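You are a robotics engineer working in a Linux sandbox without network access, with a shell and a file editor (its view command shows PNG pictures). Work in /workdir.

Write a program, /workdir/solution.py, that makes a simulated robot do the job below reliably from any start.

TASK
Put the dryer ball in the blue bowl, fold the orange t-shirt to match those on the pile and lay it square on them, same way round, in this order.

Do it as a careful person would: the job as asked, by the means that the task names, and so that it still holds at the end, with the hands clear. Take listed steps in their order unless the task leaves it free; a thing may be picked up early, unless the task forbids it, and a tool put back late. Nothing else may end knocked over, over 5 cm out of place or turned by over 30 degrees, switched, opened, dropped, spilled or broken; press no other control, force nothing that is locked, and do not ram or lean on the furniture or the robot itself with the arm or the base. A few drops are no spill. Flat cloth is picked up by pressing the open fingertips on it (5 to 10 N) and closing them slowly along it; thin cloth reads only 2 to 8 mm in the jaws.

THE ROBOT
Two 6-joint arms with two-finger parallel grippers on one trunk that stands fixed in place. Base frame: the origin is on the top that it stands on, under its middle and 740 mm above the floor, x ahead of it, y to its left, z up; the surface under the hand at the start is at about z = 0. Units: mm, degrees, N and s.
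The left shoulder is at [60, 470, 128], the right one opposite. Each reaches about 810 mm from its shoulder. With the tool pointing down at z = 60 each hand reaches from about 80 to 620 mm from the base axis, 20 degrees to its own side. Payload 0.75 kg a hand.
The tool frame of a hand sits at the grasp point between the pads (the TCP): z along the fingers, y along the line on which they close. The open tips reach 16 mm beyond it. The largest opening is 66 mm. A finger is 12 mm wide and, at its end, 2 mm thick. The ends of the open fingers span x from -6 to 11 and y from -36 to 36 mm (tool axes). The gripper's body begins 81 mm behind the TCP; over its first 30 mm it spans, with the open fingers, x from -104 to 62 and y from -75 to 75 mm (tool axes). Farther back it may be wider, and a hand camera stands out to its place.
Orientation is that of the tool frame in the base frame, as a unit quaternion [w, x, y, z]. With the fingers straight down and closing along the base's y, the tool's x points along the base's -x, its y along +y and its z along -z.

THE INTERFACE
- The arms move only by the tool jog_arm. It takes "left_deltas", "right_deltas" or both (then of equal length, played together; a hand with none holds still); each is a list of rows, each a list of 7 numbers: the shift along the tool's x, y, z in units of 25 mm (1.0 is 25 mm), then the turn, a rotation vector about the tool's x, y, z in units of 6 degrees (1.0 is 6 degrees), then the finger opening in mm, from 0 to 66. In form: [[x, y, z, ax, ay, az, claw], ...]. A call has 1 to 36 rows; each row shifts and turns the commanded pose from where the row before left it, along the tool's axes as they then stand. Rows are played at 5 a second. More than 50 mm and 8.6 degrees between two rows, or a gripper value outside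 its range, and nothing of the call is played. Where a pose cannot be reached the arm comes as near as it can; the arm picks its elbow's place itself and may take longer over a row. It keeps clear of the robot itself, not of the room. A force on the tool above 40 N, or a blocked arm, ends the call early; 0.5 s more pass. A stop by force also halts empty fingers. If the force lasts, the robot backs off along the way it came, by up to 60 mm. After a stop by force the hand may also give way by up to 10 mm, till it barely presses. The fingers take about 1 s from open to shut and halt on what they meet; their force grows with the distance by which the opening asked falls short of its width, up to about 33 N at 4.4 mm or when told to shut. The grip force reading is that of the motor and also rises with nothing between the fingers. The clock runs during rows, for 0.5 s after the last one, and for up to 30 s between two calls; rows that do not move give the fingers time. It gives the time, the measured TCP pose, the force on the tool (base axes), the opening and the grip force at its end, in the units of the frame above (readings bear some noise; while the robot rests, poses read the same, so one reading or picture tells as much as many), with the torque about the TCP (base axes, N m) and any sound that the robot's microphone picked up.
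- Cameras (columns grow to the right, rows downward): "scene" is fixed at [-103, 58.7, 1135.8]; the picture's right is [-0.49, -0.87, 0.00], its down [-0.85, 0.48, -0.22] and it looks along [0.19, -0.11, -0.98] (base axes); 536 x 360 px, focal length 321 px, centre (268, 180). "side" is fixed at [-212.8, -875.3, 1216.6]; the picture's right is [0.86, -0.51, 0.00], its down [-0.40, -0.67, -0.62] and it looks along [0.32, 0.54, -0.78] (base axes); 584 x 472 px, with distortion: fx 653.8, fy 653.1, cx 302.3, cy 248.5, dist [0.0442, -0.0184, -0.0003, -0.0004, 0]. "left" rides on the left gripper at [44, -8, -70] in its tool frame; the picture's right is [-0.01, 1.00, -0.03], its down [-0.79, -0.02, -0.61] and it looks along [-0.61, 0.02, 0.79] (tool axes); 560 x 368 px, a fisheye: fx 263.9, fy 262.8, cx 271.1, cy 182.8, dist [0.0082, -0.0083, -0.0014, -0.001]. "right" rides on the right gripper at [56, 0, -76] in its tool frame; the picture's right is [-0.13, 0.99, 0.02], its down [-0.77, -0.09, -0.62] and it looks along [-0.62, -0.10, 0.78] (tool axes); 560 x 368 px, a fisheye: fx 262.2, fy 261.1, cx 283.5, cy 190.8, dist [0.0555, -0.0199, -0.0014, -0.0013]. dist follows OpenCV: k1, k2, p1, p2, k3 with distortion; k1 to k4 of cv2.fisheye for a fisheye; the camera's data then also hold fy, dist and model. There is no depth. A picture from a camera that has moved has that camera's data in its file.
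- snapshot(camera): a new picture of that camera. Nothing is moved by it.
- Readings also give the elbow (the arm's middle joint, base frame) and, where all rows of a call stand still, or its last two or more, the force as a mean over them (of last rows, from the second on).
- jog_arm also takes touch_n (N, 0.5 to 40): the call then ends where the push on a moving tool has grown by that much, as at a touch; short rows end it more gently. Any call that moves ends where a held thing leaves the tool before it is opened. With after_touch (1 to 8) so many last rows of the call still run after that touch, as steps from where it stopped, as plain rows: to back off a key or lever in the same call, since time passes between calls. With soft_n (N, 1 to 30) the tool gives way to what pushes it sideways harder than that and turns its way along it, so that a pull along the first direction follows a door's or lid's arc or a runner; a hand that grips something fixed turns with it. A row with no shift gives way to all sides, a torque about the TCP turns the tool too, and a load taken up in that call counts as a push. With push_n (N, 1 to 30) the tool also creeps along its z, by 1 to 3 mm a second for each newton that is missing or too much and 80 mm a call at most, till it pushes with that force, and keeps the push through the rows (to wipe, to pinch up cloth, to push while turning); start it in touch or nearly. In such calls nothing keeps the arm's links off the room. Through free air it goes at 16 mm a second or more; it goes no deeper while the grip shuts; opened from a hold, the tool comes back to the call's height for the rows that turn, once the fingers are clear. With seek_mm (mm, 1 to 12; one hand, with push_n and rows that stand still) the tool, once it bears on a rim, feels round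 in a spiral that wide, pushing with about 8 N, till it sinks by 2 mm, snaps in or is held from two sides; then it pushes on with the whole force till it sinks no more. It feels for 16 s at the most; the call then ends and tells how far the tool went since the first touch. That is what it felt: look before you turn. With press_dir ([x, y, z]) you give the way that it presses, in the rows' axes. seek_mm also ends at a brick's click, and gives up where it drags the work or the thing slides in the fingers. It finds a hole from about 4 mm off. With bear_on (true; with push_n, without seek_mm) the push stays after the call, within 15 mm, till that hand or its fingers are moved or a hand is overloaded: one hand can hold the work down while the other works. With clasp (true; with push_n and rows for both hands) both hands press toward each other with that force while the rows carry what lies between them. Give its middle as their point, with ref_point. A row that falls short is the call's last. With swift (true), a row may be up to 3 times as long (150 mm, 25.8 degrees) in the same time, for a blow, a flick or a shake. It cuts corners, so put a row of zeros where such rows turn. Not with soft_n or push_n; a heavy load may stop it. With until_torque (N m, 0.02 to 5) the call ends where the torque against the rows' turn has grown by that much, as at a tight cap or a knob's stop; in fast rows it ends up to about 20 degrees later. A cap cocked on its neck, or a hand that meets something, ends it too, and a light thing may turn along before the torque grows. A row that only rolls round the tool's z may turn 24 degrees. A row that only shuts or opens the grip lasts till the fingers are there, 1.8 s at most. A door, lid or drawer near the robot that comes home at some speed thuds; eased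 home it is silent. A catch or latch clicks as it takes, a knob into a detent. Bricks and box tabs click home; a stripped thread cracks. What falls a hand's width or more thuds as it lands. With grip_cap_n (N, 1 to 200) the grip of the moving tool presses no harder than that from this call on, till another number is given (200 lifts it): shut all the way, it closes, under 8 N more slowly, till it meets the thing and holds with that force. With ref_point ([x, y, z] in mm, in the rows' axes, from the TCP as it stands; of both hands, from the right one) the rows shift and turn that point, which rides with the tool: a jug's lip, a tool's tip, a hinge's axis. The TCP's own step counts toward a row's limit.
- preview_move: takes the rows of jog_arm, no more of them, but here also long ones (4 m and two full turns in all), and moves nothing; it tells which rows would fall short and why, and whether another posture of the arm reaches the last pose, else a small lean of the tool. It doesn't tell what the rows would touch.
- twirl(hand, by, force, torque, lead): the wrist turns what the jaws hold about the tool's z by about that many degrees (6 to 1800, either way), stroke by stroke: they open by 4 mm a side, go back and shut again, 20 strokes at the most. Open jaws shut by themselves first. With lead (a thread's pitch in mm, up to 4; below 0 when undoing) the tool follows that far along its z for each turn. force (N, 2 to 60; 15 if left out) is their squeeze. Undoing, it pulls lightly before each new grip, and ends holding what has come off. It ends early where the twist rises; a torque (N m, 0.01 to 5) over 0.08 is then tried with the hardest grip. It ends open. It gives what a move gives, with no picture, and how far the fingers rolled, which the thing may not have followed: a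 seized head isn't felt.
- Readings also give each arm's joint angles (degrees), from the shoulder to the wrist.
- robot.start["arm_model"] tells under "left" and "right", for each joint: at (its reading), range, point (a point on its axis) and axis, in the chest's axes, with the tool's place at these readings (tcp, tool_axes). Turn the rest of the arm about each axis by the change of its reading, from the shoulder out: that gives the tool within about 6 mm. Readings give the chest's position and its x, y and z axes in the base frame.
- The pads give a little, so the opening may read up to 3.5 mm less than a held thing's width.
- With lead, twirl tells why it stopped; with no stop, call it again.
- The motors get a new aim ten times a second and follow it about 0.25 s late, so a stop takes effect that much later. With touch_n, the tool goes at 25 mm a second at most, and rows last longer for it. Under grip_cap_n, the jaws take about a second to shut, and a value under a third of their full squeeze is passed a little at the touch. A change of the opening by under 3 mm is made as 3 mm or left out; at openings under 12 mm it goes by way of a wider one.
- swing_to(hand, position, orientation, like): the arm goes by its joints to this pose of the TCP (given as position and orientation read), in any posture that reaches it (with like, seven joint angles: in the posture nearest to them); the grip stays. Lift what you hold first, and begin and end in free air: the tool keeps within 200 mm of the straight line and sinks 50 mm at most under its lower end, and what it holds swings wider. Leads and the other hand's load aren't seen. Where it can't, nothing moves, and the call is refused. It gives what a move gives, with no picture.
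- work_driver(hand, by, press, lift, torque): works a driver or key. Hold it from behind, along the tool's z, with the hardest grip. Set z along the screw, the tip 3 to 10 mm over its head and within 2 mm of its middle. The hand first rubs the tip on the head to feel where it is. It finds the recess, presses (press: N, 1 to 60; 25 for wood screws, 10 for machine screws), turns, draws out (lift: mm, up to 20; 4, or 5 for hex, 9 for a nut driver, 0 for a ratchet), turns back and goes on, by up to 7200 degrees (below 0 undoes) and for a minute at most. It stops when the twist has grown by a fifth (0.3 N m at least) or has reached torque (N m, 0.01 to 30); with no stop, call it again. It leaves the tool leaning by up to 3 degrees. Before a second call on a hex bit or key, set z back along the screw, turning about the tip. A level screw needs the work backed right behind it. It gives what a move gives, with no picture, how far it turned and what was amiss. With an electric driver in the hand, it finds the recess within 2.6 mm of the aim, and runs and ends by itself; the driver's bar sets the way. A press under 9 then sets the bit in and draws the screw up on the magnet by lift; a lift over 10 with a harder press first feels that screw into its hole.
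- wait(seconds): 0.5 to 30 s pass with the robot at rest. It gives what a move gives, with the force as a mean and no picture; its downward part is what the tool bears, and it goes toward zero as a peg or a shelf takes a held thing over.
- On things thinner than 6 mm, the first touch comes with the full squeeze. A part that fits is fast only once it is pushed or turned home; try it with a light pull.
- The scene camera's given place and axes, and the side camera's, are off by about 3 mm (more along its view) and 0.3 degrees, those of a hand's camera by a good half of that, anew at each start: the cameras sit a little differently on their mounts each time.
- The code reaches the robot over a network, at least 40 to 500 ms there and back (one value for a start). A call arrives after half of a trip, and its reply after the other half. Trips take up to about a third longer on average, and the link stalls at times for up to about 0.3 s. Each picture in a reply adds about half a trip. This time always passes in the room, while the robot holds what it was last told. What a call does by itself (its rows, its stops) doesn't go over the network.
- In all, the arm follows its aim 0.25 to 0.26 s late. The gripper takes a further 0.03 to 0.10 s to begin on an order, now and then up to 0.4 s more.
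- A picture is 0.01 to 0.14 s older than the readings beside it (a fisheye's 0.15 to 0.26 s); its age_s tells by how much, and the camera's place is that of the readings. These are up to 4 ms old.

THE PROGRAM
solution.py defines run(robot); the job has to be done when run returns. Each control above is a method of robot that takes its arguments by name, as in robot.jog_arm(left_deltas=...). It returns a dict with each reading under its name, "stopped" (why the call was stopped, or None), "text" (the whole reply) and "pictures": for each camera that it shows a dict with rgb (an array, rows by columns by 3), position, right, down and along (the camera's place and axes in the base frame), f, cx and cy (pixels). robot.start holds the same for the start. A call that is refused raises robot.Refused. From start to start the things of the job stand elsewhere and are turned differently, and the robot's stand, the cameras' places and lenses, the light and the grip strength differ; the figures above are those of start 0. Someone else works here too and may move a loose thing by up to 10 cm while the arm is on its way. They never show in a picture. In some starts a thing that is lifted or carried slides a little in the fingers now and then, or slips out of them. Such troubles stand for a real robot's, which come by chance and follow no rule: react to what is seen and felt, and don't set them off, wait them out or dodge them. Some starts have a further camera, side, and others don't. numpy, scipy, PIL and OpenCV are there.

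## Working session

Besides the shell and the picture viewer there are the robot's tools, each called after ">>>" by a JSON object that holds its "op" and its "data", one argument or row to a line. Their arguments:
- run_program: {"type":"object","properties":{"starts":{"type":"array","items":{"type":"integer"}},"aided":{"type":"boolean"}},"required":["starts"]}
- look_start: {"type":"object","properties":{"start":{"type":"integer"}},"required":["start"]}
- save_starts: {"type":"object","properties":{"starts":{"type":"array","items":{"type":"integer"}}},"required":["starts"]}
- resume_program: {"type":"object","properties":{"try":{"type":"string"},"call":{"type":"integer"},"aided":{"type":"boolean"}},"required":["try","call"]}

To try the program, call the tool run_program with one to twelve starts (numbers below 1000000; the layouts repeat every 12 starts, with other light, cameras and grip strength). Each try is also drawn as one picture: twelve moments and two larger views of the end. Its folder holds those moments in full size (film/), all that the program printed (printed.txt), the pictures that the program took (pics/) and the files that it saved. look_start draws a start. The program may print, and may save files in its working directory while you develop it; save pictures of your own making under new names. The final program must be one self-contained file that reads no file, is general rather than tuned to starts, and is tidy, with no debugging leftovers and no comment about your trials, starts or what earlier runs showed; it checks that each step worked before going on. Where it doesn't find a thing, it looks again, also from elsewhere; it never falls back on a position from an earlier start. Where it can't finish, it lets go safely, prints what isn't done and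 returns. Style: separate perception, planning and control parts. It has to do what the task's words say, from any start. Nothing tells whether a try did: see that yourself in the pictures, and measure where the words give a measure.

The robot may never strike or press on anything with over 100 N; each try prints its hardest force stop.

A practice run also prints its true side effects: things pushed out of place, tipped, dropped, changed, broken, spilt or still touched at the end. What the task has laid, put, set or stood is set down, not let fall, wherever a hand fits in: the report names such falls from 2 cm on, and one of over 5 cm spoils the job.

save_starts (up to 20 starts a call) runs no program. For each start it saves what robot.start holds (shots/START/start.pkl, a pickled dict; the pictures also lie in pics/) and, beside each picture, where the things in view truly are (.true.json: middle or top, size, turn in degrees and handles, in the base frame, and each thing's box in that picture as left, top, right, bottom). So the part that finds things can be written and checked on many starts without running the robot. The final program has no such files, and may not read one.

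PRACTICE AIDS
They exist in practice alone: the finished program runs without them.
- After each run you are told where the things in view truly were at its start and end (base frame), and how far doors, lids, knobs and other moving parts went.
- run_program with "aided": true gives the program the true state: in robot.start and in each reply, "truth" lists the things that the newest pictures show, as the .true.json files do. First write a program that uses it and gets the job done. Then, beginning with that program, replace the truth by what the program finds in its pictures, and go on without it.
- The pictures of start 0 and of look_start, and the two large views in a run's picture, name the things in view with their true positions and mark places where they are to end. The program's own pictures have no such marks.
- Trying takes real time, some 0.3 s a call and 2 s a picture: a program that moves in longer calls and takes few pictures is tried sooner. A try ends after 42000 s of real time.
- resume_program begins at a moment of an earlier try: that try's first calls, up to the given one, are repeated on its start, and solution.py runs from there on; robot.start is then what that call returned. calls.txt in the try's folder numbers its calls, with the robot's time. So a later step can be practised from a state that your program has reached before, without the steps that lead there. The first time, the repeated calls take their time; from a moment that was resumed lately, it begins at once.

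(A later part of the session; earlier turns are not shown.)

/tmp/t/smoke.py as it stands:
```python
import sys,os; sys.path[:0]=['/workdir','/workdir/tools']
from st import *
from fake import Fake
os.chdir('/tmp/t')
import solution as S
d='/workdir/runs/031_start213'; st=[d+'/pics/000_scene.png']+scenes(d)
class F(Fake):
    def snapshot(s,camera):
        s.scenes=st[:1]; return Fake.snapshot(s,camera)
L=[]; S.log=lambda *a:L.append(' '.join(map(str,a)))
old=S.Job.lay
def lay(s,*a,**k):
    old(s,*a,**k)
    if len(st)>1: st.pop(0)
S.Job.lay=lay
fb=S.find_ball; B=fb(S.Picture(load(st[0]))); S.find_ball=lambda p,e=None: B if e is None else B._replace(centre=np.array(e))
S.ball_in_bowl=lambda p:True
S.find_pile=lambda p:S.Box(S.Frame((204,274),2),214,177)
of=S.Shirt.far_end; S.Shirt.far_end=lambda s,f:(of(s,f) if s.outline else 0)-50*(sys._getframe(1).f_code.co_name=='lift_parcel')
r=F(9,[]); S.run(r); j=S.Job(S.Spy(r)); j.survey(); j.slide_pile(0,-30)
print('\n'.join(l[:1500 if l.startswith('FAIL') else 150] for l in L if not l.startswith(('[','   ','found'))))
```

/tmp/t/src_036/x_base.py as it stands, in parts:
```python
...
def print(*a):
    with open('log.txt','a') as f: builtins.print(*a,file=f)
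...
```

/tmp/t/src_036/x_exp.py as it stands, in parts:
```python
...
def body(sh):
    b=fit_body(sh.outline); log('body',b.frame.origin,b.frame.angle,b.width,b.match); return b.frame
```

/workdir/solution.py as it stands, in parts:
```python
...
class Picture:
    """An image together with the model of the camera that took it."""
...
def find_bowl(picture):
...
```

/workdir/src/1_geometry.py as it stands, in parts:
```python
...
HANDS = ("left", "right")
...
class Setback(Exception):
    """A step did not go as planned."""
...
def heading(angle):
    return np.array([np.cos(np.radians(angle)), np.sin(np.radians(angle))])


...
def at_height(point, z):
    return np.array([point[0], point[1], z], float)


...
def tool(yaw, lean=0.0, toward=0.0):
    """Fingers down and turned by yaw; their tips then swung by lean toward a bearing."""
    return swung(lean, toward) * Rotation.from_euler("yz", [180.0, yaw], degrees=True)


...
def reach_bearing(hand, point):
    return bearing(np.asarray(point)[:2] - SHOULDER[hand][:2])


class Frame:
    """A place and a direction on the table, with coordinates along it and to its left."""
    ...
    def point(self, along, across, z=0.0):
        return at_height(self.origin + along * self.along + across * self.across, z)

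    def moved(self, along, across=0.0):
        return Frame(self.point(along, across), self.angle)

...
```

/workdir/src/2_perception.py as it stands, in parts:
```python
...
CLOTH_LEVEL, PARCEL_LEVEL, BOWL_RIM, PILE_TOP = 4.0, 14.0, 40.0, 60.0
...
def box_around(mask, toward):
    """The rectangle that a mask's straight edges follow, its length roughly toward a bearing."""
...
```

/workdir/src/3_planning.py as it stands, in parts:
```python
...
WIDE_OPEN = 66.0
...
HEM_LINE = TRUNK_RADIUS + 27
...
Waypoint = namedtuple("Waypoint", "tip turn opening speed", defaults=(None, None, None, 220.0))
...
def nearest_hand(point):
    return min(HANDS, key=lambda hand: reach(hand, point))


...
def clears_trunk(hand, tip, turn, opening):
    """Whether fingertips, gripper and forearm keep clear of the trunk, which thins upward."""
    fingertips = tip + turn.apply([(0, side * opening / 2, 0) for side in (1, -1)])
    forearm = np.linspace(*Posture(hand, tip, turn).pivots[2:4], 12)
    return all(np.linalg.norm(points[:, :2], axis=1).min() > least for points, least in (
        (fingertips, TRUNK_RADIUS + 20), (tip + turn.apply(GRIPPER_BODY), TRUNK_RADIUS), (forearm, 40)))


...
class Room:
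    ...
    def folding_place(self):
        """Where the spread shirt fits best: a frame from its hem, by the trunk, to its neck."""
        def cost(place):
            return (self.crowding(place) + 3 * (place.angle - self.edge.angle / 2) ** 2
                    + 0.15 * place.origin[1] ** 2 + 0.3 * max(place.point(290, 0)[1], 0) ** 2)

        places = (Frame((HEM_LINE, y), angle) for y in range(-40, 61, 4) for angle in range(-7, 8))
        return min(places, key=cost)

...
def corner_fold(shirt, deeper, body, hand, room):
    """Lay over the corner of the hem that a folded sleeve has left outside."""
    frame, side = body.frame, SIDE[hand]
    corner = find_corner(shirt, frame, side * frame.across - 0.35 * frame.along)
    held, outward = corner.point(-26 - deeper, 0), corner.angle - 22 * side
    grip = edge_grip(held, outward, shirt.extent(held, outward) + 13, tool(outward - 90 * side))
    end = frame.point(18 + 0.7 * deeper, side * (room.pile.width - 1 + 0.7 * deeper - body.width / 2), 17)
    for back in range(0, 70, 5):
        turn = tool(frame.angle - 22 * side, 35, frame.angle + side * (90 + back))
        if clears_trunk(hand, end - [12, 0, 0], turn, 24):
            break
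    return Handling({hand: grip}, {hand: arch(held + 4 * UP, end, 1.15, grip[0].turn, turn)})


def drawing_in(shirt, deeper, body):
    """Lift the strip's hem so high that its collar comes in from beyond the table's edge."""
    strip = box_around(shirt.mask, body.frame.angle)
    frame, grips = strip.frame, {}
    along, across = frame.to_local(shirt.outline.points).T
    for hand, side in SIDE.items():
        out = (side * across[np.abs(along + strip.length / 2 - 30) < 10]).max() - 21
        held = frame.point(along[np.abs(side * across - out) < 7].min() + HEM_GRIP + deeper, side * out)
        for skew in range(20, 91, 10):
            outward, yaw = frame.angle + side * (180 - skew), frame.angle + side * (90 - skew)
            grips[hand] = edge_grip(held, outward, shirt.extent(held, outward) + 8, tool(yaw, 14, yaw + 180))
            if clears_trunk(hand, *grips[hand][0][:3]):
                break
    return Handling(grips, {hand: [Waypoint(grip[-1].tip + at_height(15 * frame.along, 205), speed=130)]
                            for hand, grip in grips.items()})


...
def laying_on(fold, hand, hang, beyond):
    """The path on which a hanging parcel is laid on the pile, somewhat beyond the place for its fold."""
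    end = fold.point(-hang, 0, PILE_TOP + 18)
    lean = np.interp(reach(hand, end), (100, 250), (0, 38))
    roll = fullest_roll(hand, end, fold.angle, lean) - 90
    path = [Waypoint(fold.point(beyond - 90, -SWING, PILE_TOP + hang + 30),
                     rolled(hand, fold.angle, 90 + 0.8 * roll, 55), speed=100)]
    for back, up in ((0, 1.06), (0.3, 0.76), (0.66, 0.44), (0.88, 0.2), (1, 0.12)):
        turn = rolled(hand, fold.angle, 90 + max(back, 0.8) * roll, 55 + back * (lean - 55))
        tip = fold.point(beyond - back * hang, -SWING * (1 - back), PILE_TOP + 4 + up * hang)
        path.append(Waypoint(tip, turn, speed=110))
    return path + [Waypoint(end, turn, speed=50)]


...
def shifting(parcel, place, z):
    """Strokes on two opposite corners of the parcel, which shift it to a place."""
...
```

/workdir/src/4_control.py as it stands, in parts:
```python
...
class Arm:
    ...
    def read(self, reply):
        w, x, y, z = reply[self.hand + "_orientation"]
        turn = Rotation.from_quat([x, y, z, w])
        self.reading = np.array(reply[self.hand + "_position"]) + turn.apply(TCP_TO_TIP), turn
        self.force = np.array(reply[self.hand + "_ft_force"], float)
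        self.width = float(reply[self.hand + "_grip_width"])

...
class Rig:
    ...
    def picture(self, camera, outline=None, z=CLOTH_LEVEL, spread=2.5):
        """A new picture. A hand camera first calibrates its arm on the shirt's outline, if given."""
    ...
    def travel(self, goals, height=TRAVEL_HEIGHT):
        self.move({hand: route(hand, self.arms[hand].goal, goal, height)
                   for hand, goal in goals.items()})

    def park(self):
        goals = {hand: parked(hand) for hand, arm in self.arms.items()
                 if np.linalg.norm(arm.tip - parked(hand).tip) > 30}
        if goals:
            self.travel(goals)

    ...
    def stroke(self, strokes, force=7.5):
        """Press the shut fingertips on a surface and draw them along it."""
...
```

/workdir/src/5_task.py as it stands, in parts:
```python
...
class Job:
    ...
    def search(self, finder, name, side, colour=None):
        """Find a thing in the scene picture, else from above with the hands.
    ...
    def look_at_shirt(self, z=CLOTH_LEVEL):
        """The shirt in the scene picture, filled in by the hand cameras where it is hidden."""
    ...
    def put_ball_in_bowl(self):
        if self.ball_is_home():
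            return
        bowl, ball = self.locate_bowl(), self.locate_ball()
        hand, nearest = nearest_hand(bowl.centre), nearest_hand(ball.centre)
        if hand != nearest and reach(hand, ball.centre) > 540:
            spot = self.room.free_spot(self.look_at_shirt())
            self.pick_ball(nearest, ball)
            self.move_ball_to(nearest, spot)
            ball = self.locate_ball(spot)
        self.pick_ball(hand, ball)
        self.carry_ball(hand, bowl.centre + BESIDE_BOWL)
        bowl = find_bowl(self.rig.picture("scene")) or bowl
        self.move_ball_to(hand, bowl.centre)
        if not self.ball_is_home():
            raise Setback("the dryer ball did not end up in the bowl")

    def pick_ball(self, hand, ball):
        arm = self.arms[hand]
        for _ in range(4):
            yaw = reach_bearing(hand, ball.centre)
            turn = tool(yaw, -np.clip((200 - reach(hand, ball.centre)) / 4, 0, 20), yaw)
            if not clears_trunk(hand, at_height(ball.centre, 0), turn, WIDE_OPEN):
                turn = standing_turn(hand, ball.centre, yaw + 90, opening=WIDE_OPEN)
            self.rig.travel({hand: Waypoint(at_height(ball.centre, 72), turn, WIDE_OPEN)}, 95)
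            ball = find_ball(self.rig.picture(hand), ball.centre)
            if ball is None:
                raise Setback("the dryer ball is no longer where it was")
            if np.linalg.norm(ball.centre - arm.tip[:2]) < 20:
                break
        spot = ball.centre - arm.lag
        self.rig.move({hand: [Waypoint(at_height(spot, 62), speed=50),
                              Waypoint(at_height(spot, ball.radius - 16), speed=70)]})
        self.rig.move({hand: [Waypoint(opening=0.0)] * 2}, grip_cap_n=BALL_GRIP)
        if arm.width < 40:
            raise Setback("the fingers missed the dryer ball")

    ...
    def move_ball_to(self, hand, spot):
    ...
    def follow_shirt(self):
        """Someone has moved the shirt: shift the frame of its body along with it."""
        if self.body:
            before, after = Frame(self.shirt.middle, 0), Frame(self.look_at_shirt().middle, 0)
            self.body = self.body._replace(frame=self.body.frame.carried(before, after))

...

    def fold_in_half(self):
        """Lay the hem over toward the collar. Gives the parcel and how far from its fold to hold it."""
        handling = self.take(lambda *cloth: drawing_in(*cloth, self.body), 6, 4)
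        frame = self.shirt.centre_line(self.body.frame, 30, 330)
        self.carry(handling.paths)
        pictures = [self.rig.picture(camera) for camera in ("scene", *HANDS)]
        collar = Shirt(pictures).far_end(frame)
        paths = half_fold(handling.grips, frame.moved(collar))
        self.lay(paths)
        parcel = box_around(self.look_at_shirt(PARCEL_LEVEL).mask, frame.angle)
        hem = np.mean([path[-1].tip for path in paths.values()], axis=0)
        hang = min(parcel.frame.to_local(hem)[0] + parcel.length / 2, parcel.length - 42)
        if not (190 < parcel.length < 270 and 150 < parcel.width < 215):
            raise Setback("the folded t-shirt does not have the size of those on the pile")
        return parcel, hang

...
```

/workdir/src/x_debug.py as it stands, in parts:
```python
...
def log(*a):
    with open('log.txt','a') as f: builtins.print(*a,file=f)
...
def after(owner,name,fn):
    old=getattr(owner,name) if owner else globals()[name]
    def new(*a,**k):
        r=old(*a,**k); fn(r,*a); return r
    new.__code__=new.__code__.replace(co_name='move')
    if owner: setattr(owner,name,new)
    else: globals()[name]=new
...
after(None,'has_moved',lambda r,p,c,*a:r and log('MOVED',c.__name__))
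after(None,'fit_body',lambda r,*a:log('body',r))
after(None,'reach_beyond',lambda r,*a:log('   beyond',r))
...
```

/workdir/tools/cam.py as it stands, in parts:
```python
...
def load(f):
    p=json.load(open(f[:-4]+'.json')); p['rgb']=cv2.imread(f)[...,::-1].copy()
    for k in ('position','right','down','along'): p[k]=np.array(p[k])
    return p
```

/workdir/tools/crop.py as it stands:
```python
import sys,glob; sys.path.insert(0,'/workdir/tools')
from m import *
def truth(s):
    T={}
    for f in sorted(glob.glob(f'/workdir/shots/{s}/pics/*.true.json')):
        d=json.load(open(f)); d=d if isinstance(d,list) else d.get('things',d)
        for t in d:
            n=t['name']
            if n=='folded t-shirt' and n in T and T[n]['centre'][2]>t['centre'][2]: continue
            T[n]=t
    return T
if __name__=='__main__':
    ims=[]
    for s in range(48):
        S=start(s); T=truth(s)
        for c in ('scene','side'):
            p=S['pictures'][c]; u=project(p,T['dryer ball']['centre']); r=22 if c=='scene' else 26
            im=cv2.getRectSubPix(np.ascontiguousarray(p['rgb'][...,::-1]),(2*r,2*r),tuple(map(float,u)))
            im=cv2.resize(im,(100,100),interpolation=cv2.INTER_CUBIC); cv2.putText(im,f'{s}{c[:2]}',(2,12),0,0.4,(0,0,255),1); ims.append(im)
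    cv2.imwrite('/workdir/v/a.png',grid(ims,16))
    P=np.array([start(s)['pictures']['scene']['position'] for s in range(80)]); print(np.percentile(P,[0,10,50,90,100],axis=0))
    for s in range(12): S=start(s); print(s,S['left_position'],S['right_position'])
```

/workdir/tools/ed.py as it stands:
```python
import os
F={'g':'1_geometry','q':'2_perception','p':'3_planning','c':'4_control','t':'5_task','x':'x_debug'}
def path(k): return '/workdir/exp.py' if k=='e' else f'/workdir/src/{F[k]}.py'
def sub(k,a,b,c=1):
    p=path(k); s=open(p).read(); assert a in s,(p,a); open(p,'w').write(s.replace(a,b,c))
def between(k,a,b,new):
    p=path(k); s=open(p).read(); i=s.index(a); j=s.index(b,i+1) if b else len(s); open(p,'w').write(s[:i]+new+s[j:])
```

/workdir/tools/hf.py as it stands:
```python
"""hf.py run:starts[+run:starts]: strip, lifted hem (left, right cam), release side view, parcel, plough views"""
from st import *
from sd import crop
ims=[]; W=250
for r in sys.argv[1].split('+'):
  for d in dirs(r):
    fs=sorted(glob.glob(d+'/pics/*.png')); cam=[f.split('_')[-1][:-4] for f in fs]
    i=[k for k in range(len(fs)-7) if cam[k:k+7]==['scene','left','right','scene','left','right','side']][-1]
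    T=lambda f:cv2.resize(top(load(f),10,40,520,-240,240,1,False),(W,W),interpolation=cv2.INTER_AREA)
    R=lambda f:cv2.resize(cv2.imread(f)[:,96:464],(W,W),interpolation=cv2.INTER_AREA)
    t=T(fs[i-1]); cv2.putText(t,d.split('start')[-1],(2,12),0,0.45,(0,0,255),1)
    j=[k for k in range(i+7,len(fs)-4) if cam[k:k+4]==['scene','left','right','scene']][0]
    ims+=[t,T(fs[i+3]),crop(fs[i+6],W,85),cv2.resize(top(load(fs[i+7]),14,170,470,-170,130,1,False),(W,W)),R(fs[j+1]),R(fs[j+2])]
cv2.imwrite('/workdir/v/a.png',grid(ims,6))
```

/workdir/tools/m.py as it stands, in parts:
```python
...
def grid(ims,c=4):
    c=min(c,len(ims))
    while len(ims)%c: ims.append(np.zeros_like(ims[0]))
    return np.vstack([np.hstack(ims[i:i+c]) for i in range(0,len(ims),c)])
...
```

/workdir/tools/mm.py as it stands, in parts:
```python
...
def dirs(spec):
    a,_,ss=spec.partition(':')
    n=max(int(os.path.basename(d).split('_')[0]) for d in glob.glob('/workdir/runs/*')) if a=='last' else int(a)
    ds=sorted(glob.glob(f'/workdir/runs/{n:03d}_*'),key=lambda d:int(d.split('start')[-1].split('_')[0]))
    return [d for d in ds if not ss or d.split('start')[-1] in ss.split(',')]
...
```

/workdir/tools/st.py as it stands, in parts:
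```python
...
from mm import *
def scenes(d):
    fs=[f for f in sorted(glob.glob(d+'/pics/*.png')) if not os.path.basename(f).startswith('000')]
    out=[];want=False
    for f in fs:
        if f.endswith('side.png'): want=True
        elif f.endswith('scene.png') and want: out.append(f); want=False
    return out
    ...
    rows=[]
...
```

View /workdir/v/a.png

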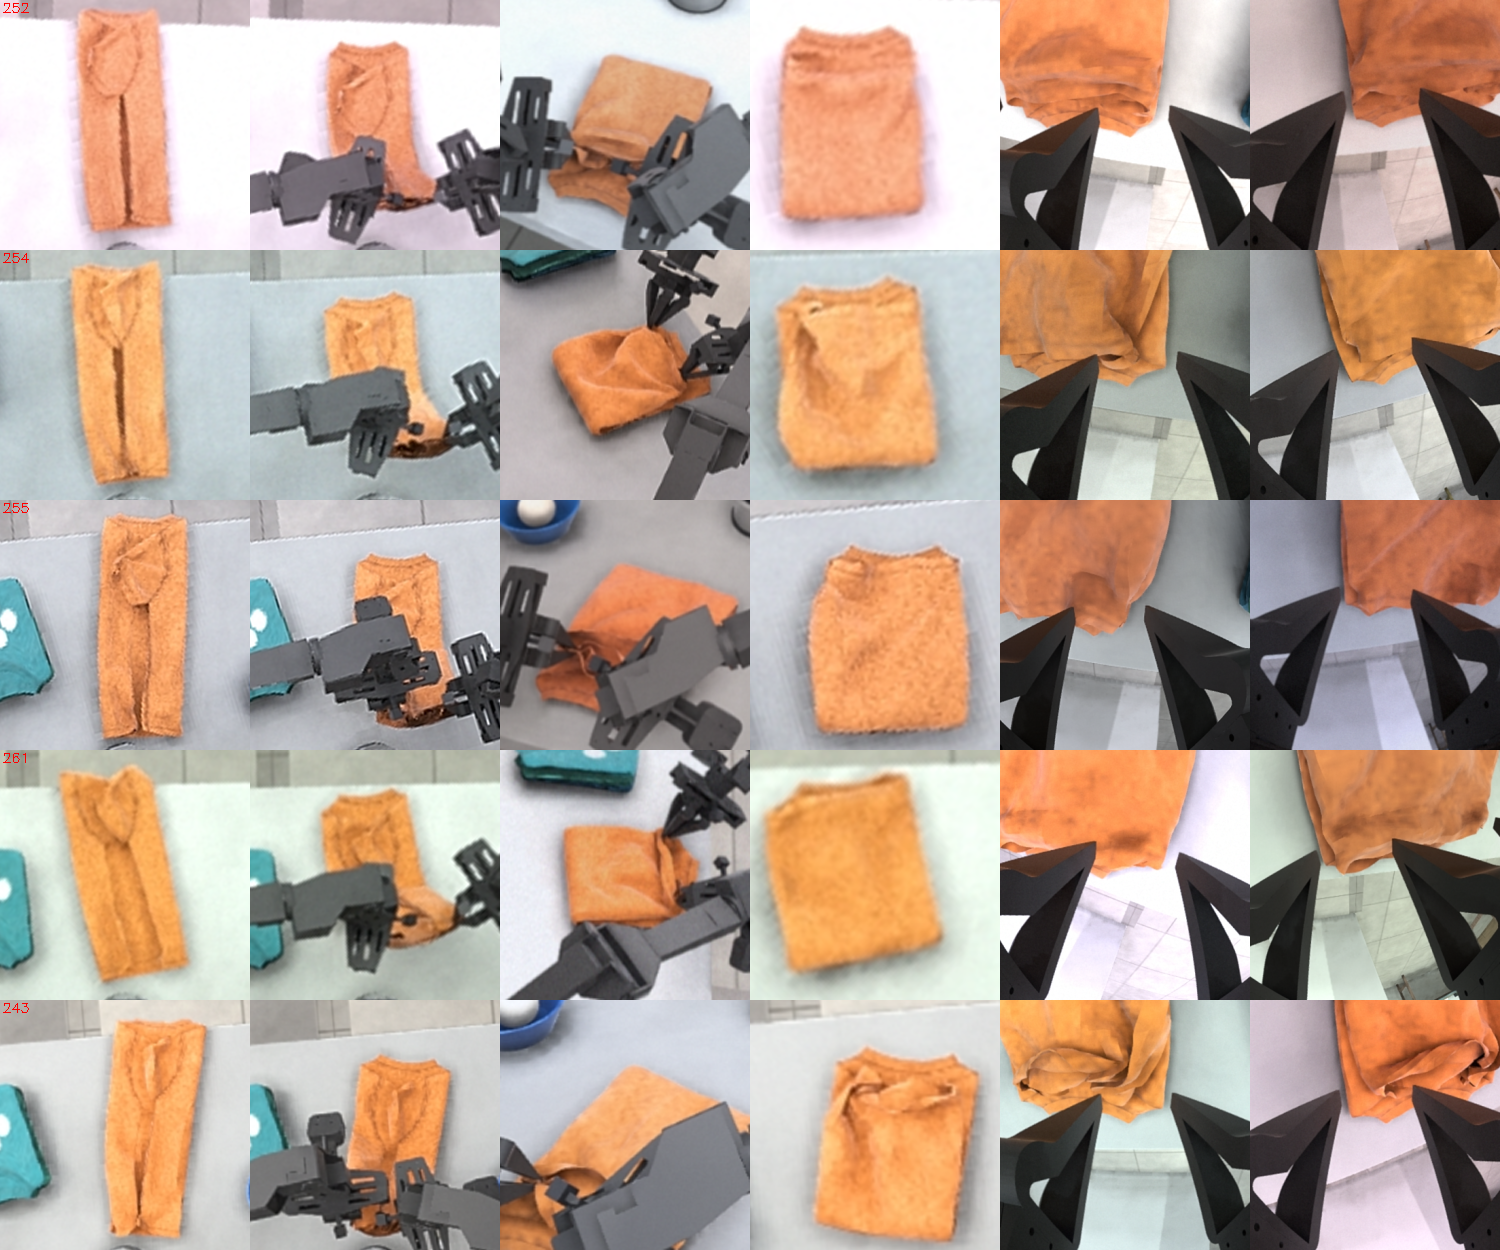

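```bash
cd /workdir/tools; cat > /tmp/t/hg.py <<'E'
import sys,os,glob,re; sys.path[:0]=['/workdir','/workdir/tools']
from st import *
for r in sys.argv[1:]:
  for d in dirs(r):
    L=open(d+'/log.txt').read().split('\n')
    try:
        i=[k for k,l in enumerate(L) if 'fold_in_half/carry' in l][0]
    except: continue
    pin=[l for l in L[:i] if 'take/pinch' in l][-1]; pr=[l for l in L[:i] if 'fold_in_half/take' in l][-1]
    P=lambda l:[np.array(x.split(),int) for x in re.findall(r' [lr]\[([^\]]*)\]',l)]; Wd=lambda l:re.findall(r' w([\d.]+)',l)
    st=[l for l in L if 'PROF strip' in l][-1].split()[2:]; pw=int(re.search(r'W(\d+)',[l for l in L if 'PROF parcel' in l][-1]).group(1))
    a,b=P(pr),P(pin)
    print(d[-3:],' '.join(st),'W',pw,'%+d'%(pw-max(map(eval,st[1:]))),'w',*Wd(L[i]),'open',*Wd(pr),'L',a[0][:2],b[0]-a[0]*[1,1,0],'R',a[1][:2],b[1]-a[1]*[1,1,0],[l[5:] for l in L if l.startswith('skew')][-2:])
E
python /tmp/t/hg.py 035 036 037
```

```text
228 69+104 81+92 85+86 W 184 +11 w 3.1 2.6 open 36.1 34.0 L [95 64] [ 7 -9  4] R [101 -79] [11  9  5] ['20', '20']
229 76+88 82+88 84+88 W 175 +3 w 3.4 4.2 open 33.4 34.6 L [112  52] [ 12 -12   5] R [108 -82] [ 8 10  5] ['20', '20']
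230 73+78 86+85 82+85 W 184 +13 w 4.2 2.9 open 30.0 35.7 L [91 57] [ 9 -5  2] R [ 90 -60] [9 5 1] ['20', '20']
231 78+119 86+105 85+98 W 206 +15 w 2.2 2.0 open 35.5 34.5 L [85 32] [12 -7  2] R [  87 -130] [10  3  3] ['20', '20']
232 77+80 81+84 76+87 W 174 +9 w 2.3 2.9 open 35.9 35.3 L [85 91] [13 -6  2] R [ 96 -37] [10 11  2] ['20', '20']
233 78+80 87+86 86+85 W 182 +9 w 3.1 3.1 open 29.7 32.6 L [93 63] [ 8 -8  3] R [ 85 -53] [9 3 3] ['20', '20']
234 77+115 90+95 91+83 W 194 +9 w 4.2 2.8 open 35.0 33.6 L [112  70] [ 9 -7  4] R [106 -86] [7 8 2] ['20', '20']
235 77+78 82+85 80+87 W 173 +6 w 2.6 2.6 open 33.6 33.6 L [ 90 104] [10 -5  0] R [ 91 -19] [9 3 3] ['20', '20']
236 76+81 88+81 87+78 W 177 +8 w 1.9 2.6 open 35.7 31.6 L [96 62] [  6 -11   4] R [ 93 -63] [12  2  5] ['20', '20']
237 45+118 81+104 87+89 W 201 +16 w 3.1 2.2 open 30.4 33.2 L [88 13] [  1 -14   3] R [  92 -125] [6 8 2] ['60', '20']
238 58+87 82+83 79+84 W 177 +12 w 2.3 3.1 open 30.0 29.6 L [97 39] [ 7 -8  4] R [100 -73] [5 6 3] ['20', '20']
239 69+92 79+88 80+83 W 175 +8 w 2.7 2.2 open 35.9 32.9 L [71 57] [11 -6  2] R [ 87 -72] [8 7 3] ['20', '20']
240 74+81 81+81 85+84 W 173 +4 w 3.6 2.4 open 33.5 30.1 L [96 60] [ 7 -7  4] R [109 -66] [12 11  4] ['20', '20']
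241 85+82 91+92 83+91 W 183 +0 w 2.3 3.4 open 33.4 33.4 L [110  75] [  8 -10   3] R [ 99 -65] [ 8 10  4] ['20', '20']
242 81+80 87+81 86+79 W 175 +7 w 2.9 2.3 open 33.5 33.8 L [88 79] [ 7 -7  4] R [ 84 -46] [10  4  3] ['20', '20']
243 60+77 89+79 89+85 W 176 +2 w 3.5 3.5 open 27.1 35.2 L [92 23] [ -1 -13   1] R [ 73 -89] [13  3  3] ['80', '20']
244 67+75 78+82 79+84 W 167 +4 w 2.0 2.9 open 35.4 35.1 L [79 59] [11 -6  4] R [ 96 -49] [10  7  4] ['20', '20']
245 71+78 79+80 78+85 W 169 +6 w 3.0 2.7 open 34.6 33.8 L [84 50] [13 -5  2] R [ 87 -70] [14 11  3] ['20', '20']
246 75+82 82+83 87+86 W 178 +5 w 3.2 2.2 open 33.0 33.3 L [84 61] [ 6 -7  2] R [ 89 -67] [ 8 10  2] ['20', '20']
247 82+83 86+87 90+91 W 179 -2 w 3.4 2.5 open 36.7 34.8 L [96 84] [ 6 -6  3] R [ 88 -43] [10  2  3] ['20', '20']
248 79+80 84+87 83+85 W 177 +6 w 2.7 2.4 open 33.7 32.3 L [93 79] [ 6 -8  5] R [ 84 -47] [9 4 5] ['20', '20']
249 72+73 79+84 80+85 W 172 +7 w 3.0 2.9 open 30.6 33.8 L [86 36] [  2 -12   3] R [ 78 -85] [9 5 1] ['70', '20']
250 75+82 80+91 79+94 W 181 +8 w 4.1 3.6 open 34.4 34.6 L [92 48] [ 11 -10   3] R [ 89 -80] [8 8 2] ['20', '20']
251 72+82 85+81 92+79 W 170 -1 w 3.6 2.5 open 33.1 32.8 L [99 46] [ 9 -6  4] R [113 -73] [7 5 4] ['20', '20']
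252 73+84 80+84 80+83 W 171 +7 w 4.5 2.4 open 33.2 33.9 L [85 53] [ 9 -5  4] R [ 99 -75] [ 6 13  5] []
253 76+110 91+92 94+91 W 188 +3 w 3.6 2.8 open 31.6 32.8 L [104  54] [  8 -11   4] R [ 103 -102] [10 11  4] []
254 68+80 85+84 86+88 W 189 +15 w 3.4 2.3 open 34.2 33.1 L [81 44] [10 -3  2] R [ 95 -73] [9 8 3] []
255 76+79 90+81 89+80 W 192 +21 w 2.0 2.8 open 27.5 34.8 L [86 38] [  1 -13   2] R [ 77 -95] [9 7 3] []
256 78+77 82+83 83+82 W 171 +6 w 3.4 3.1 open 34.6 35.4 L [85 69] [11 -6  4] R [ 90 -56] [10  8  4] []
257 80+70 77+74 74+81 W 159 +4 w 4.2 3.1 open 33.7 32.6 L [88 56] [10 -8  4] R [ 78 -60] [9 8 3] []
258 61+84 84+83 92+85 W 183 +6 w 2.7 2.7 open 30.6 34.5 L [79 52] [12 -7  2] R [ 95 -66] [ 9 11  1] []
259 76+81 82+83 79+88 W 172 +5 w 3.5 2.6 open 34.6 33.6 L [84 87] [ 6 -5  1] R [ 87 -39] [10  8  3] []
260 63+78 79+74 82+77 W 163 +4 w 2.9 2.4 open 35.3 31.6 L [84 61] [13 -9  6] R [ 85 -48] [5 6 3] []
261 56+113 88+97 101+79 W 190 +5 w 2.8 2.3 open 32.9 32.7 L [87 31] [ 9 -1  3] R [ 115 -107] [8 9 4] []
262 76+79 81+80 84+85 W 174 +5 w 2.5 2.5 open 33.5 33.2 L [93 49] [10 -5  5] R [103 -72] [5 6 4] []
263 71+93 84+84 88+86 W 176 +2 w 2.9 2.6 open 34.2 33.1 L [84 38] [15 -5  4] R [107 -91] [9 9 4] []
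```

```bash
cd /workdir; for k in 252 258 259 254; do echo $k; awk '/stack\/carry/{f=1} f' runs/037_start$k/log.txt | grep -v '^  ' | head -10 | cut -d' ' -f1,3- | cut -c1-150; done
```

```text
252
[193 stack/carry l[319 334 93] e[ 39 -22 15] F[ 7 -5 -2] w7.0 L41 | r[294 226 94] e[ 45 -12 16] F[2 6 3] w6.6 L47
[194 stack/carry l[277 347 80] e[ -2 -10 2] F[ 7 -5 0] w7.0 L40 | r[259 236 78] e[ 9 -2 0] F[ -3 -14 0] w7.0 L45
[195 stack/catch_up l[276 347 80] e[-3 -9 2] F[ 6 -5 0] w7.0 L40 | r[253 237 79] e[13 -3 1] F[-1 -8 2] w7.0 L45
[197 _lg/let_go l[278 352 78] e[-2 -4 0] F[5 1 0] w24.1 L39 | r[250 237 75] e[ 9 -4 -2] F[ 0 -5 3] w23.8 L44
[198 _lg/let_go l[278 369 131] e[-5 -2 -5] F[ 1 0 -5] w24.1 L39 | r[238 223 126] e[ 2 -1 -27] F[ 6 23 1] w23.8 L44
[199 stack/stroke l[275 342 132] e[-1 2 0] F[6 0 0] w0.0 L39 | r[252 249 122] e[ -1 -2 -10] F[ -4 -17 -2] w0.0 L51
[200 stroke/press l[276 336 74] e[ 0 -3 5] F[ 0 2 11] w0.0 L39 | r[255 258 75] e[ 1 4 20] F[ 2 9 14] w0.0 L55
[201 stack/stroke l[280 355 73] e[ -3 -13 5] F[-6 -8 8] w0.0 L40 | r[251 239 74] e[-1 6 19] F[-3 -7 9] w0.0 L45
[202 stack/stroke l[277 353 129] e[-3 -1 -3] F[ 0 -1 -4] w0.0 L39 | r[250 238 101] e[ 0 -1 -31] F[-1 1 -4] w0.0 L46
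[203 look_at_shirt/park l[336 500 195] e[-4 0 -3] F[-5 -1 -3] w0.0 L2 | r[ 338 -501 196] e[-2 -1 -2] F[-6 2 -3] w0.0 L1
258
[193 stack/carry l[290 316 87] e[34 -5 8] F[ 7 -2 -2] w4.5 L39 | r[286 190 83] e[38 -2 5] F[1 4 1] w6.6 L36
[194 stack/carry l[258 318 81] e[ 1 -3 2] F[ 8 -3 1] w4.8 L39 | r[265 190 71] e[17 -2 -7] F[ 8 16 5] w7.5 L36
[195 stack/catch_up l[256 318 80] e[ 0 -3 2] F[ 8 -2 -1] w4.5 L39 | r[251 189 71] e[20 -4 -7] F[ 8 16 5] w7.5 L36
[197 _lg/let_go l[256 319 79] e[-1 -1 1] F[4 0 0] w23.7 L39 | r[246 190 70] e[14 -4 -8] F[2 3 2] w23.4 L36
[198 _lg/let_go l[254 335 132] e[-4 0 -4] F[ 1 -1 -5] w23.7 L39 | r[232 175 120] e[ 2 -4 -31] F[ 1 2 -5] w23.7 L34
[199 stack/stroke l[251 301 132] e[-4 0 0] F[-4 1 -1] w0.0 L39 | r[253 206 122] e[ 4 -4 -10] F[ -6 -16 -2] w0.0 L37
[200 stroke/press l[260 299 73] e[ 0 -1 5] F[1 2 7] w0.0 L39 | r[255 216 70] e[ 9 3 14] F[ 2 3 12] w0.0 L40
[201 stack/stroke l[261 325 72] e[ 0 -4 4] F[ 0 -4 5] w0.0 L39 | r[251 201 69] e[ 4 9 13] F[ 6 17 11] w0.0 L39
[202 stack/stroke l[258 326 128] e[-4 1 -4] F[ 2 0 -6] w0.0 L39 | r[254 198 124] e[ 3 -3 -8] F[ -7 -16 -3] w0.0 L36
[203 look_at_shirt/park l[337 500 194] e[-2 0 -4] F[-6 0 -4] w0.0 L3 | r[ 337 -501 196] e[-3 -1 -2] F[-3 0 -1] w0.0 L1
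259
[210 stack/carry l[314 336 95] e[ 46 -14 17] F[ 7 -4 -1] w6.7 L37 | r[295 222 100] e[40 -3 22] F[0 3 2] w7.0 L45
[211 stack/carry l[270 341 82] e[ 2 -9 4] F[ 8 -4 1] w7.0 L36 | r[260 224 75] e[ 4 0 -3] F[ 3 10 1] w7.7 L41
[212 stack/catch_up l[267 341 82] e[ 1 -10 4] F[ 8 -5 -1] w7.0 L36 | r[256 225 75] e[ 5 0 -3] F[ 8 22 2] w7.4 L41
[214 _lg/let_go l[269 345 81] e[ 3 -5 3] F[ 5 -1 -1] w23.7 L36 | r[254 224 72] e[ 2 -1 -6] F[ 4 14 1] w24.3 L41
[215 _lg/let_go l[267 361 133] e[ 0 -4 -3] F[ 0 -2 -5] w23.7 L35 | r[246 207 135] e[ -3 -2 -19] F[ 0 -2 -4] w24.6 L40
[216 stack/stroke l[268 330 133] e[ 1 -2 1] F[4 0 1] w0.0 L35 | r[256 239 140] e[-1 -2 8] F[1 3 4] w0.0 L49
[217 stroke/press l[269 330 74] e[ 4 -4 6] F[1 0 6] w0.0 L36 | r[257 245 72] e[-1 3 17] F[0 2 8] w0.0 L51
[218 stack/stroke l[270 358 72] e[ 2 -5 4] F[-2 -1 1] w0.0 L35 | r[253 226 72] e[-6 4 17] F[ -4 -11 5] w0.0 L41
[219 stack/stroke l[270 356 131] e[ 0 -2 -1] F[ 0 0 -4] w0.0 L36 | r[253 222 107] e[ 0 -3 -25] F[ 1 2 -4] w0.0 L41
[220 look_at_shirt/park l[339 496 197] e[-1 -4 -1] F[-6 0 -4] w0.0 L0 | r[ 338 -501 193] e[-2 -1 -5] F[-6 1 -3] w0.0 L1
254
[198 stack/carry l[293 339 92] e[ 44 -10 13] F[ 8 -2 -1] w6.5 L33 | r[280 214 93] e[44 -3 15] F[-3 -6 1] w6.5 L42
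[199 stack/carry l[248 344 79] e[ 0 -5 1] F[ 6 -4 0] w6.5 L31 | r[241 217 78] e[ 6 -1 0] F[ -4 -16 1] w6.5 L37
[200 stack/catch_up l[248 344 79] e[ 0 -5 1] F[ 6 -3 0] w6.5 L31 | r[238 218 77] e[ 7 0 -1] F[ 4 10 4] w6.5 L37
[202 _lg/let_go l[249 346 78] e[ 0 -4 1] F[3 0 2] w24.5 L31 | r[232 218 74] e[ 2 -1 -3] F[0 3 2] w24.5 L36
[203 _lg/let_go l[245 360 131] e[-4 -2 -5] F[ 1 -1 -6] w24.5 L31 | r[227 204 128] e[ -2 0 -26] F[ 6 22 2] w24.5 L37
[204 stack/stroke l[245 328 131] e[-2 0 -1] F[4 1 1] w0.0 L30 | r[236 235 125] e[-1 -2 -7] F[ -6 -17 -1] w0.0 L46
[205 stroke/press l[249 326 71] e[ 1 -2 3] F[0 0 5] w0.0 L31 | r[240 244 72] e[ 1 4 17] F[ 1 1 10] w0.0 L48
[206 stack/stroke l[252 353 70] e[ 0 -5 2] F[-2 -2 3] w0.0 L31 | r[237 226 71] e[-3 8 16] F[-4 -8 6] w0.0 L39
[207 stack/stroke l[248 352 127] e[-4 -1 -5] F[ 0 1 -5] w0.0 L31 | r[236 225 102] e[ 0 -1 -30] F[ 0 2 -6] w0.0 L40
[208 look_at_shirt/park l[337 499 193] e[-3 -1 -5] F[-6 -2 -4] w0.0 L1 | r[ 337 -500 195] e[-3 0 -3] F[-6 1 -4] w0.0 L1
```

```bash
cd /workdir/tools; rm -f ../v/a.png; cat > hg.py <<'E'
"""hg.py run:starts[+..]: hem before the half fold (top view from left cam), lifted hem from both hand cams"""
from st import *
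ims=[]; W=300
for r in sys.argv[1].split('+'):
  for d in dirs(r):
    fs=sorted(glob.glob(d+'/pics/*.png')); cam=[f.split('_')[-1][:-4] for f in fs]
    i=[k for k in range(len(fs)-7) if cam[k:k+7]==['scene','left','right','scene','left','right','side']][-1]
    R=lambda f:cv2.resize(cv2.imread(f)[:330,70:490],(380,W),interpolation=cv2.INTER_AREA)
    t=R(fs[i+1]); cv2.putText(t,d.split('start')[-1],(2,12),0,0.45,(0,0,255),1)
    ims+=[t,R(fs[i+2]),R(fs[i+4]),R(fs[i+5])]
cv2.imwrite('/workdir/v/a.png',grid(ims,4))
E
python hg.py 037:255,254,252+036:243
```

```text
(no output)
```

View /workdir/v/a.png

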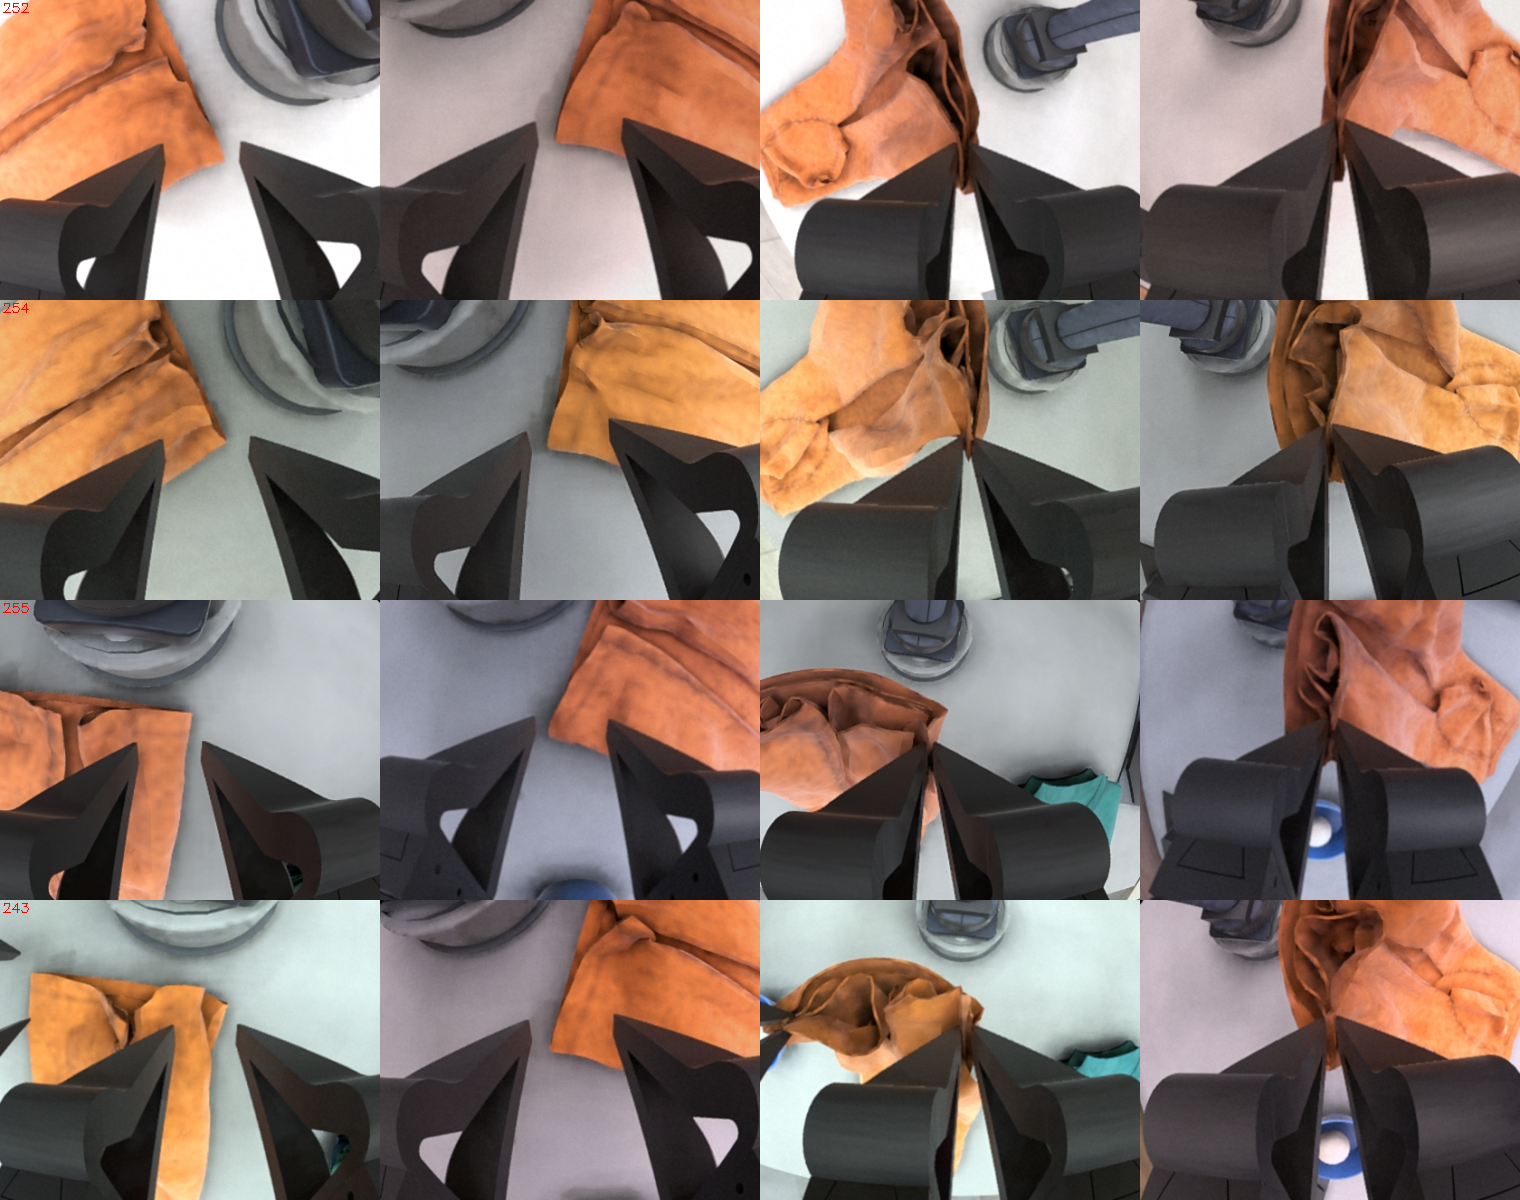

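```bash
cd /workdir/tools; cat > /tmp/t/bw.py <<'E'
import sys,os,glob,re; sys.path[:0]=['/workdir','/workdir/tools']
from st import *
from crop import truth
os.chdir('/tmp/t')
import solution as S
for r in('036','037'):
  for d in dirs(r):
    k=int(d[-3:]); T=np.array(truth(k%12)['enamel bowl']['centre'][:2])
    fs=sorted(glob.glob(d+'/pics/*.png'))[4:]; i=[j for j,f in enumerate(fs) if f.endswith('right.png') and int(os.path.basename(f)[:3])>35][0]
    a=S.find_bowl(S.Picture(load(d+'/pics/000_scene.png'))); b=S.find_bowl(S.Picture(load([f for f in fs[i:] if 'scene' in f][0])))
    L=[l for l in open(d+'/log.txt') if 'move_ball_to/press' in l][-1]
    print(k,a and np.int_(a.centre-T),a and int(a.radius),b and np.int_(b.centre-T),b and int(b.radius),'tip',np.array(re.search(r'r\[([^\]]*)',L).group(1).split(),int)-np.r_[T,0],L.split('] ',2)[2].strip())
E
python /tmp/t/bw.py
```

```text
240 [7 6] 59 [7 6] 59 tip [ 8.  7. 13.] e[4 3 5] F[0 0 7] w53.0 L1
241 [-1 -2] 56 [-1 -2] 56 tip [ 0. -2. 14.] e[2 1 4] F[-1 -1 14] w52.8 L0
242 [4 0] 59 [4 1] 59 tip [ 6.  3. 16.] e[2 4 3] F[ 1 1 10] w53.8 L0
243 [-7  0] 62 [-7  0] 61 tip [-4.  1. 13.] e[2 3 5] F[0 0 9] w49.2 L1
244 [-2  0] 55 [-3  0] 56 tip [-3.  2. 16.] e[1 3 6] F[0 1 8] w49.6 L1
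245 [-7  3] 61 [-7  3] 61 tip [-5.  4. 14.] e[4 1 6] F[-1 -1 10] w50.9 L1
246 [-9 10] 56 [-8 10] 56 tip [-5.  9. 18.] e[ 6 -3 7] F[ 0 -2 12] w52.2 L0
247 [-2  1] 60 [-1  0] 60 tip [-1.  3. 19.] e[1 4 4] F[0 0 9] w52.1 L1
248 [0 0] 56 [1 0] 56 tip [ 3.  3. 17.] e[1 4 5] F[-2 -1 7] w52.4 L1
249 [-5 -7] 58 [-5 -8] 58 tip [-6. -8. 13.] e[3 2 2] F[-1 0 8] w49.7 L1
250 [0 0] 55 [0 0] 56 tip [ 1.  1. 14.] e[3 1 6] F[0 0 8] w48.1 L0
251 [1 8] 55 [1 8] 56 tip [ 2. 10. 17.] e[1 4 3] F[0 2 8] w53.6 L1
252 [ 3 -2] 59 [ 3 -2] 59 tip [ 4. -2. 13.] e[3 0 4] F[-1 0 9] w53.5 L1
253 [ 1 -4] 59 [ 3 -3] 60 tip [ 6. -3. 15.] e[4 0 4] F[-2 0 12] w53.2 L1
254 [-1 -1] 59 [-2 -1] 59 tip [-1. -2. 14.] e[2 2 5] F[-1 -1 11] w53.1 L0
255 [0 0] 62 [0 0] 63 tip [ 1.  0. 11.] e[3 2 3] F[ 0 1 10] w48.5 L1
256 [-5  3] 56 [-5  2] 56 tip [-4.  5. 16.] e[3 2 6] F[-1 -2 8] w48.9 L1
257 [-3  2] 59 [-3  1] 60 tip [-2.  1. 14.] e[2 2 6] F[-2 -2 13] w51.2 L1
258 [-8  5] 56 [-8  6] 56 tip [-5.  7. 13.] e[ 4 -3 5] F[ 1 -2 9] w50.7 L1
259 [-4 11] 60 [-3 11] 60 tip [-3. 13. 17.] e[2 4 6] F[-1 0 12] w51.5 L0
260 [-2  5] 56 [-1  5] 56 tip [-1.  7. 17.] e[1 3 6] F[-2 -2 14] w52.4 L1
261 [-1  5] 58 [-1  6] 58 tip [ 0.  7. 15.] e[4 2 4] F[ 0 1 10] w50.1 L1
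262 [4 6] 56 [4 5] 56 tip [ 7.  6. 15.] e[2 2 6] F[-3 -2 14] w48.0 L1
263 [-4  1] 56 [-3  1] 56 tip [-2.  1. 16.] e[3 0 5] F[0 0 8] w53.1 L1
```

```bash
cd /workdir; cp -r src /tmp/t/src_037; python - <<'E'
import sys,re; sys.path.insert(0,'tools')
from ed import *
# bowl sighting
sub('t','''        hand, nearest = nearest_hand(bowl.centre), nearest_hand(ball.centre)
''','''        hand, nearest = nearest_hand(bowl.centre), nearest_hand(ball.centre)
        correction = self.sight_bowl(hand, bowl)
''')
sub('t','''        self.move_ball_to(hand, bowl.centre)
''','''        self.move_ball_to(hand, bowl.centre + correction)
''')
sub('t','''    def pick_ball(self''','''    def sight_bowl(self, hand, bowl):
        """How far the hand has to aim off the place where the scene camera shows the bowl."""
        yaw = reach_bearing(hand, bowl.centre)
        above = at_height(bowl.centre - 40 * heading(yaw), 85)
        self.rig.travel({hand: Waypoint(above, tool(yaw), WIDE_OPEN)})
        correction = (find_bowl(self.rig.picture(hand)) or bowl).centre - bowl.centre
        self.rig.park()
        return correction if np.linalg.norm(correction) < 35 else np.zeros(2)

    def pick_ball(self''')
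# hem line
sub('p','''        places = (Frame((HEM_LINE, y), angle) for y in range(-40, 61, 4) for angle in range(-7, 8))
''','''        # Off the middle, a corner of the folded hem lies before the trunk and needs room for a finger.
        places = (Frame((HEM_LINE + 0.7 * max(abs(y - 4) - 14, 0), y), angle)
                  for y in range(-40, 61, 4) for angle in range(-7, 8))
''')
between('p','''        for skew in range(20, 91, 10):''','''            outward, yaw = frame.angle + side * (180''','''        for skew in (20, 30, 40):
''')
sub('t','''    def fold_in_half(self):
        """Lay the hem over toward the collar. Gives the parcel and how far from its fold to hold it."""
''','''    def clear_hem(self):
        """Draw the strip ahead till the fingers fit between its hem and the trunk."""
        for _ in range(4):
            shirt = self.look_at_shirt()
            grips = drawing_in(shirt, 0, self.body).grips
            if all(clears_trunk(hand, *grip[0][:3]) for hand, grip in grips.items()):
                return
            strip = box_around(shirt.mask, self.body.frame.angle)
            self.rig.stroke(shifting(strip, strip.frame.moved(12), 2 * CLOTH_LEVEL))
            self.follow_shirt()
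        raise Setback("the t-shirt's hem lies too close to the trunk")

    def fold_in_half(self):
        """Lay the hem over toward the collar. Gives the parcel and how far from its fold to hold it."""
        self.clear_hem()
''')
sub('t','"""Someone has moved the shirt: shift the frame of its body along with it."""','"""The shirt has moved: shift the frame of its body along with it."""')
# left corner
sub('p','''    end = frame.point(18 + 0.7 * deeper, side * (room.pile.width - 1 + 0.7 * deeper - body.width / 2), 17)
''','''    # The first fold drags the hem along with it, so it ends farther out.
    out = room.pile.width + (6 if hand == HANDS[0] else -1) + 0.7 * deeper - body.width / 2
    end = frame.point(18 + 0.7 * deeper, side * out, 17)
''')
sub('p','end = fold.point(-hang, 0, PILE_TOP + 18)','end = fold.point(-hang, 0, PILE_TOP + 24)')
sub('p','(0.88, 0.2), (1, 0.12))','(0.88, 0.22), (1, 0.14))')
sub('x',"after(None,'fit_body'","after(Job,'sight_bowl',lambda r,*a:log('NOTE bowl',r))\nafter(None,'shifting',lambda r,p,pl,z:log('NOTE drag',pl.origin-p.frame.origin,z))\nafter(None,'fit_body'")
E
./mk; python /tmp/t/pl.py | cut -c1-60,200-400 | grep -v xxx | cut -c1-75;  python /tmp/t/pl.py | grep -c FAIL; cd tools; python /tmp/t/smoke.py | grep -v '^shift\|^body\|free_hands' | cut -c1-150
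```

```text
unused ['START']
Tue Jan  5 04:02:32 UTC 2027
0 F([82.  0.],-1.0) F([321.8 286.5],-17.7) crowd 0 d0=0 s2[1] [-1] [-1] [-1
1 F([82. -4.],-4.0) F([292.2 245.1],-3.2) crowd 2 d0=0 s2[108] -48 fl[22,22
2 F([82. -4.],1.0) F([296.  285.4],-10.9) crowd 0 d0=0 s2[10 [36] 66 66 t[1
3 F([103. -40.],-7.0) F([242.6 212.1],8.8) crowd 649 d0=0 s2-43 fl[22,22][2
4 F([94.6 36. ],-3.0) F([279.3 284.3],-10.2) crowd 669 d0=0 [29,39] -48 fl[
5 F([ 83.4 -12. ],-3.0) F([301.8 280.4],-12.3) crowd 3 d0=0 22,22][22,22] [
6 F([82.  0.],-2.0) F([315.2 250.6],-8.6) crowd 0 d0=0 s2[10 [-1] [-1] [-1]
7 F([91.8 32. ],-4.0) F([316.4 272.7],-11.6) crowd 12 d0=0 s[-1] [-1] [-1] 
8 F([82.  0.],-1.0) F([289.1 301.7],-18.8) crowd 0 d0=0 s2[1] [-1] [-1] [-1
9 F([ 86.2 -16. ],0.0) F([204.2 261. ],-0.5) crowd 10 d0=0 sTrue] sm[18,37]
10 F([ 83.4 -12. ],-2.0) F([278.5 304.3],-12.5) crowd 5 d0=0, True] sm[28,5
11 F([ 83.4 -12. ],0.0) F([282.2 223.9],1.1) crowd 2 d0=0 s234] [40] 57 66 
12 F([103. -40.],-4.0) F([232.8 195.6],16.0) crowd 8796 d0=18] 66 13 16 t[1
0
Not done: folding the t-shirt and laying it on the pile (the t-shirt could not be spread out).
Not done: squaring the t-shirt up on the pile.
PROF strip 71+71 84+78 82+79
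NOTE drag [12.   0.8] 8.0
PROF strip 71+71 84+78 82+79
NOTE drag [12.   0.8] 8.0
PROF strip 71+71 84+78 82+79
NOTE drag [12.   0.8] 8.0
PROF strip 71+71 84+78 82+79
NOTE drag [12.   0.8] 8.0
SETBACK the t-shirt's hem lies too close to the trunk ['fold_and_stack', 'move', 'fold_in_half', 'clear_hem']
SETBACK the t-shirt could not be spread out ['attempt', 'persist', 'fold_and_stack', 'spread_shirt']
TOPVIEW 36
PROF final L218 W161 a-16 [-13  -5]
```

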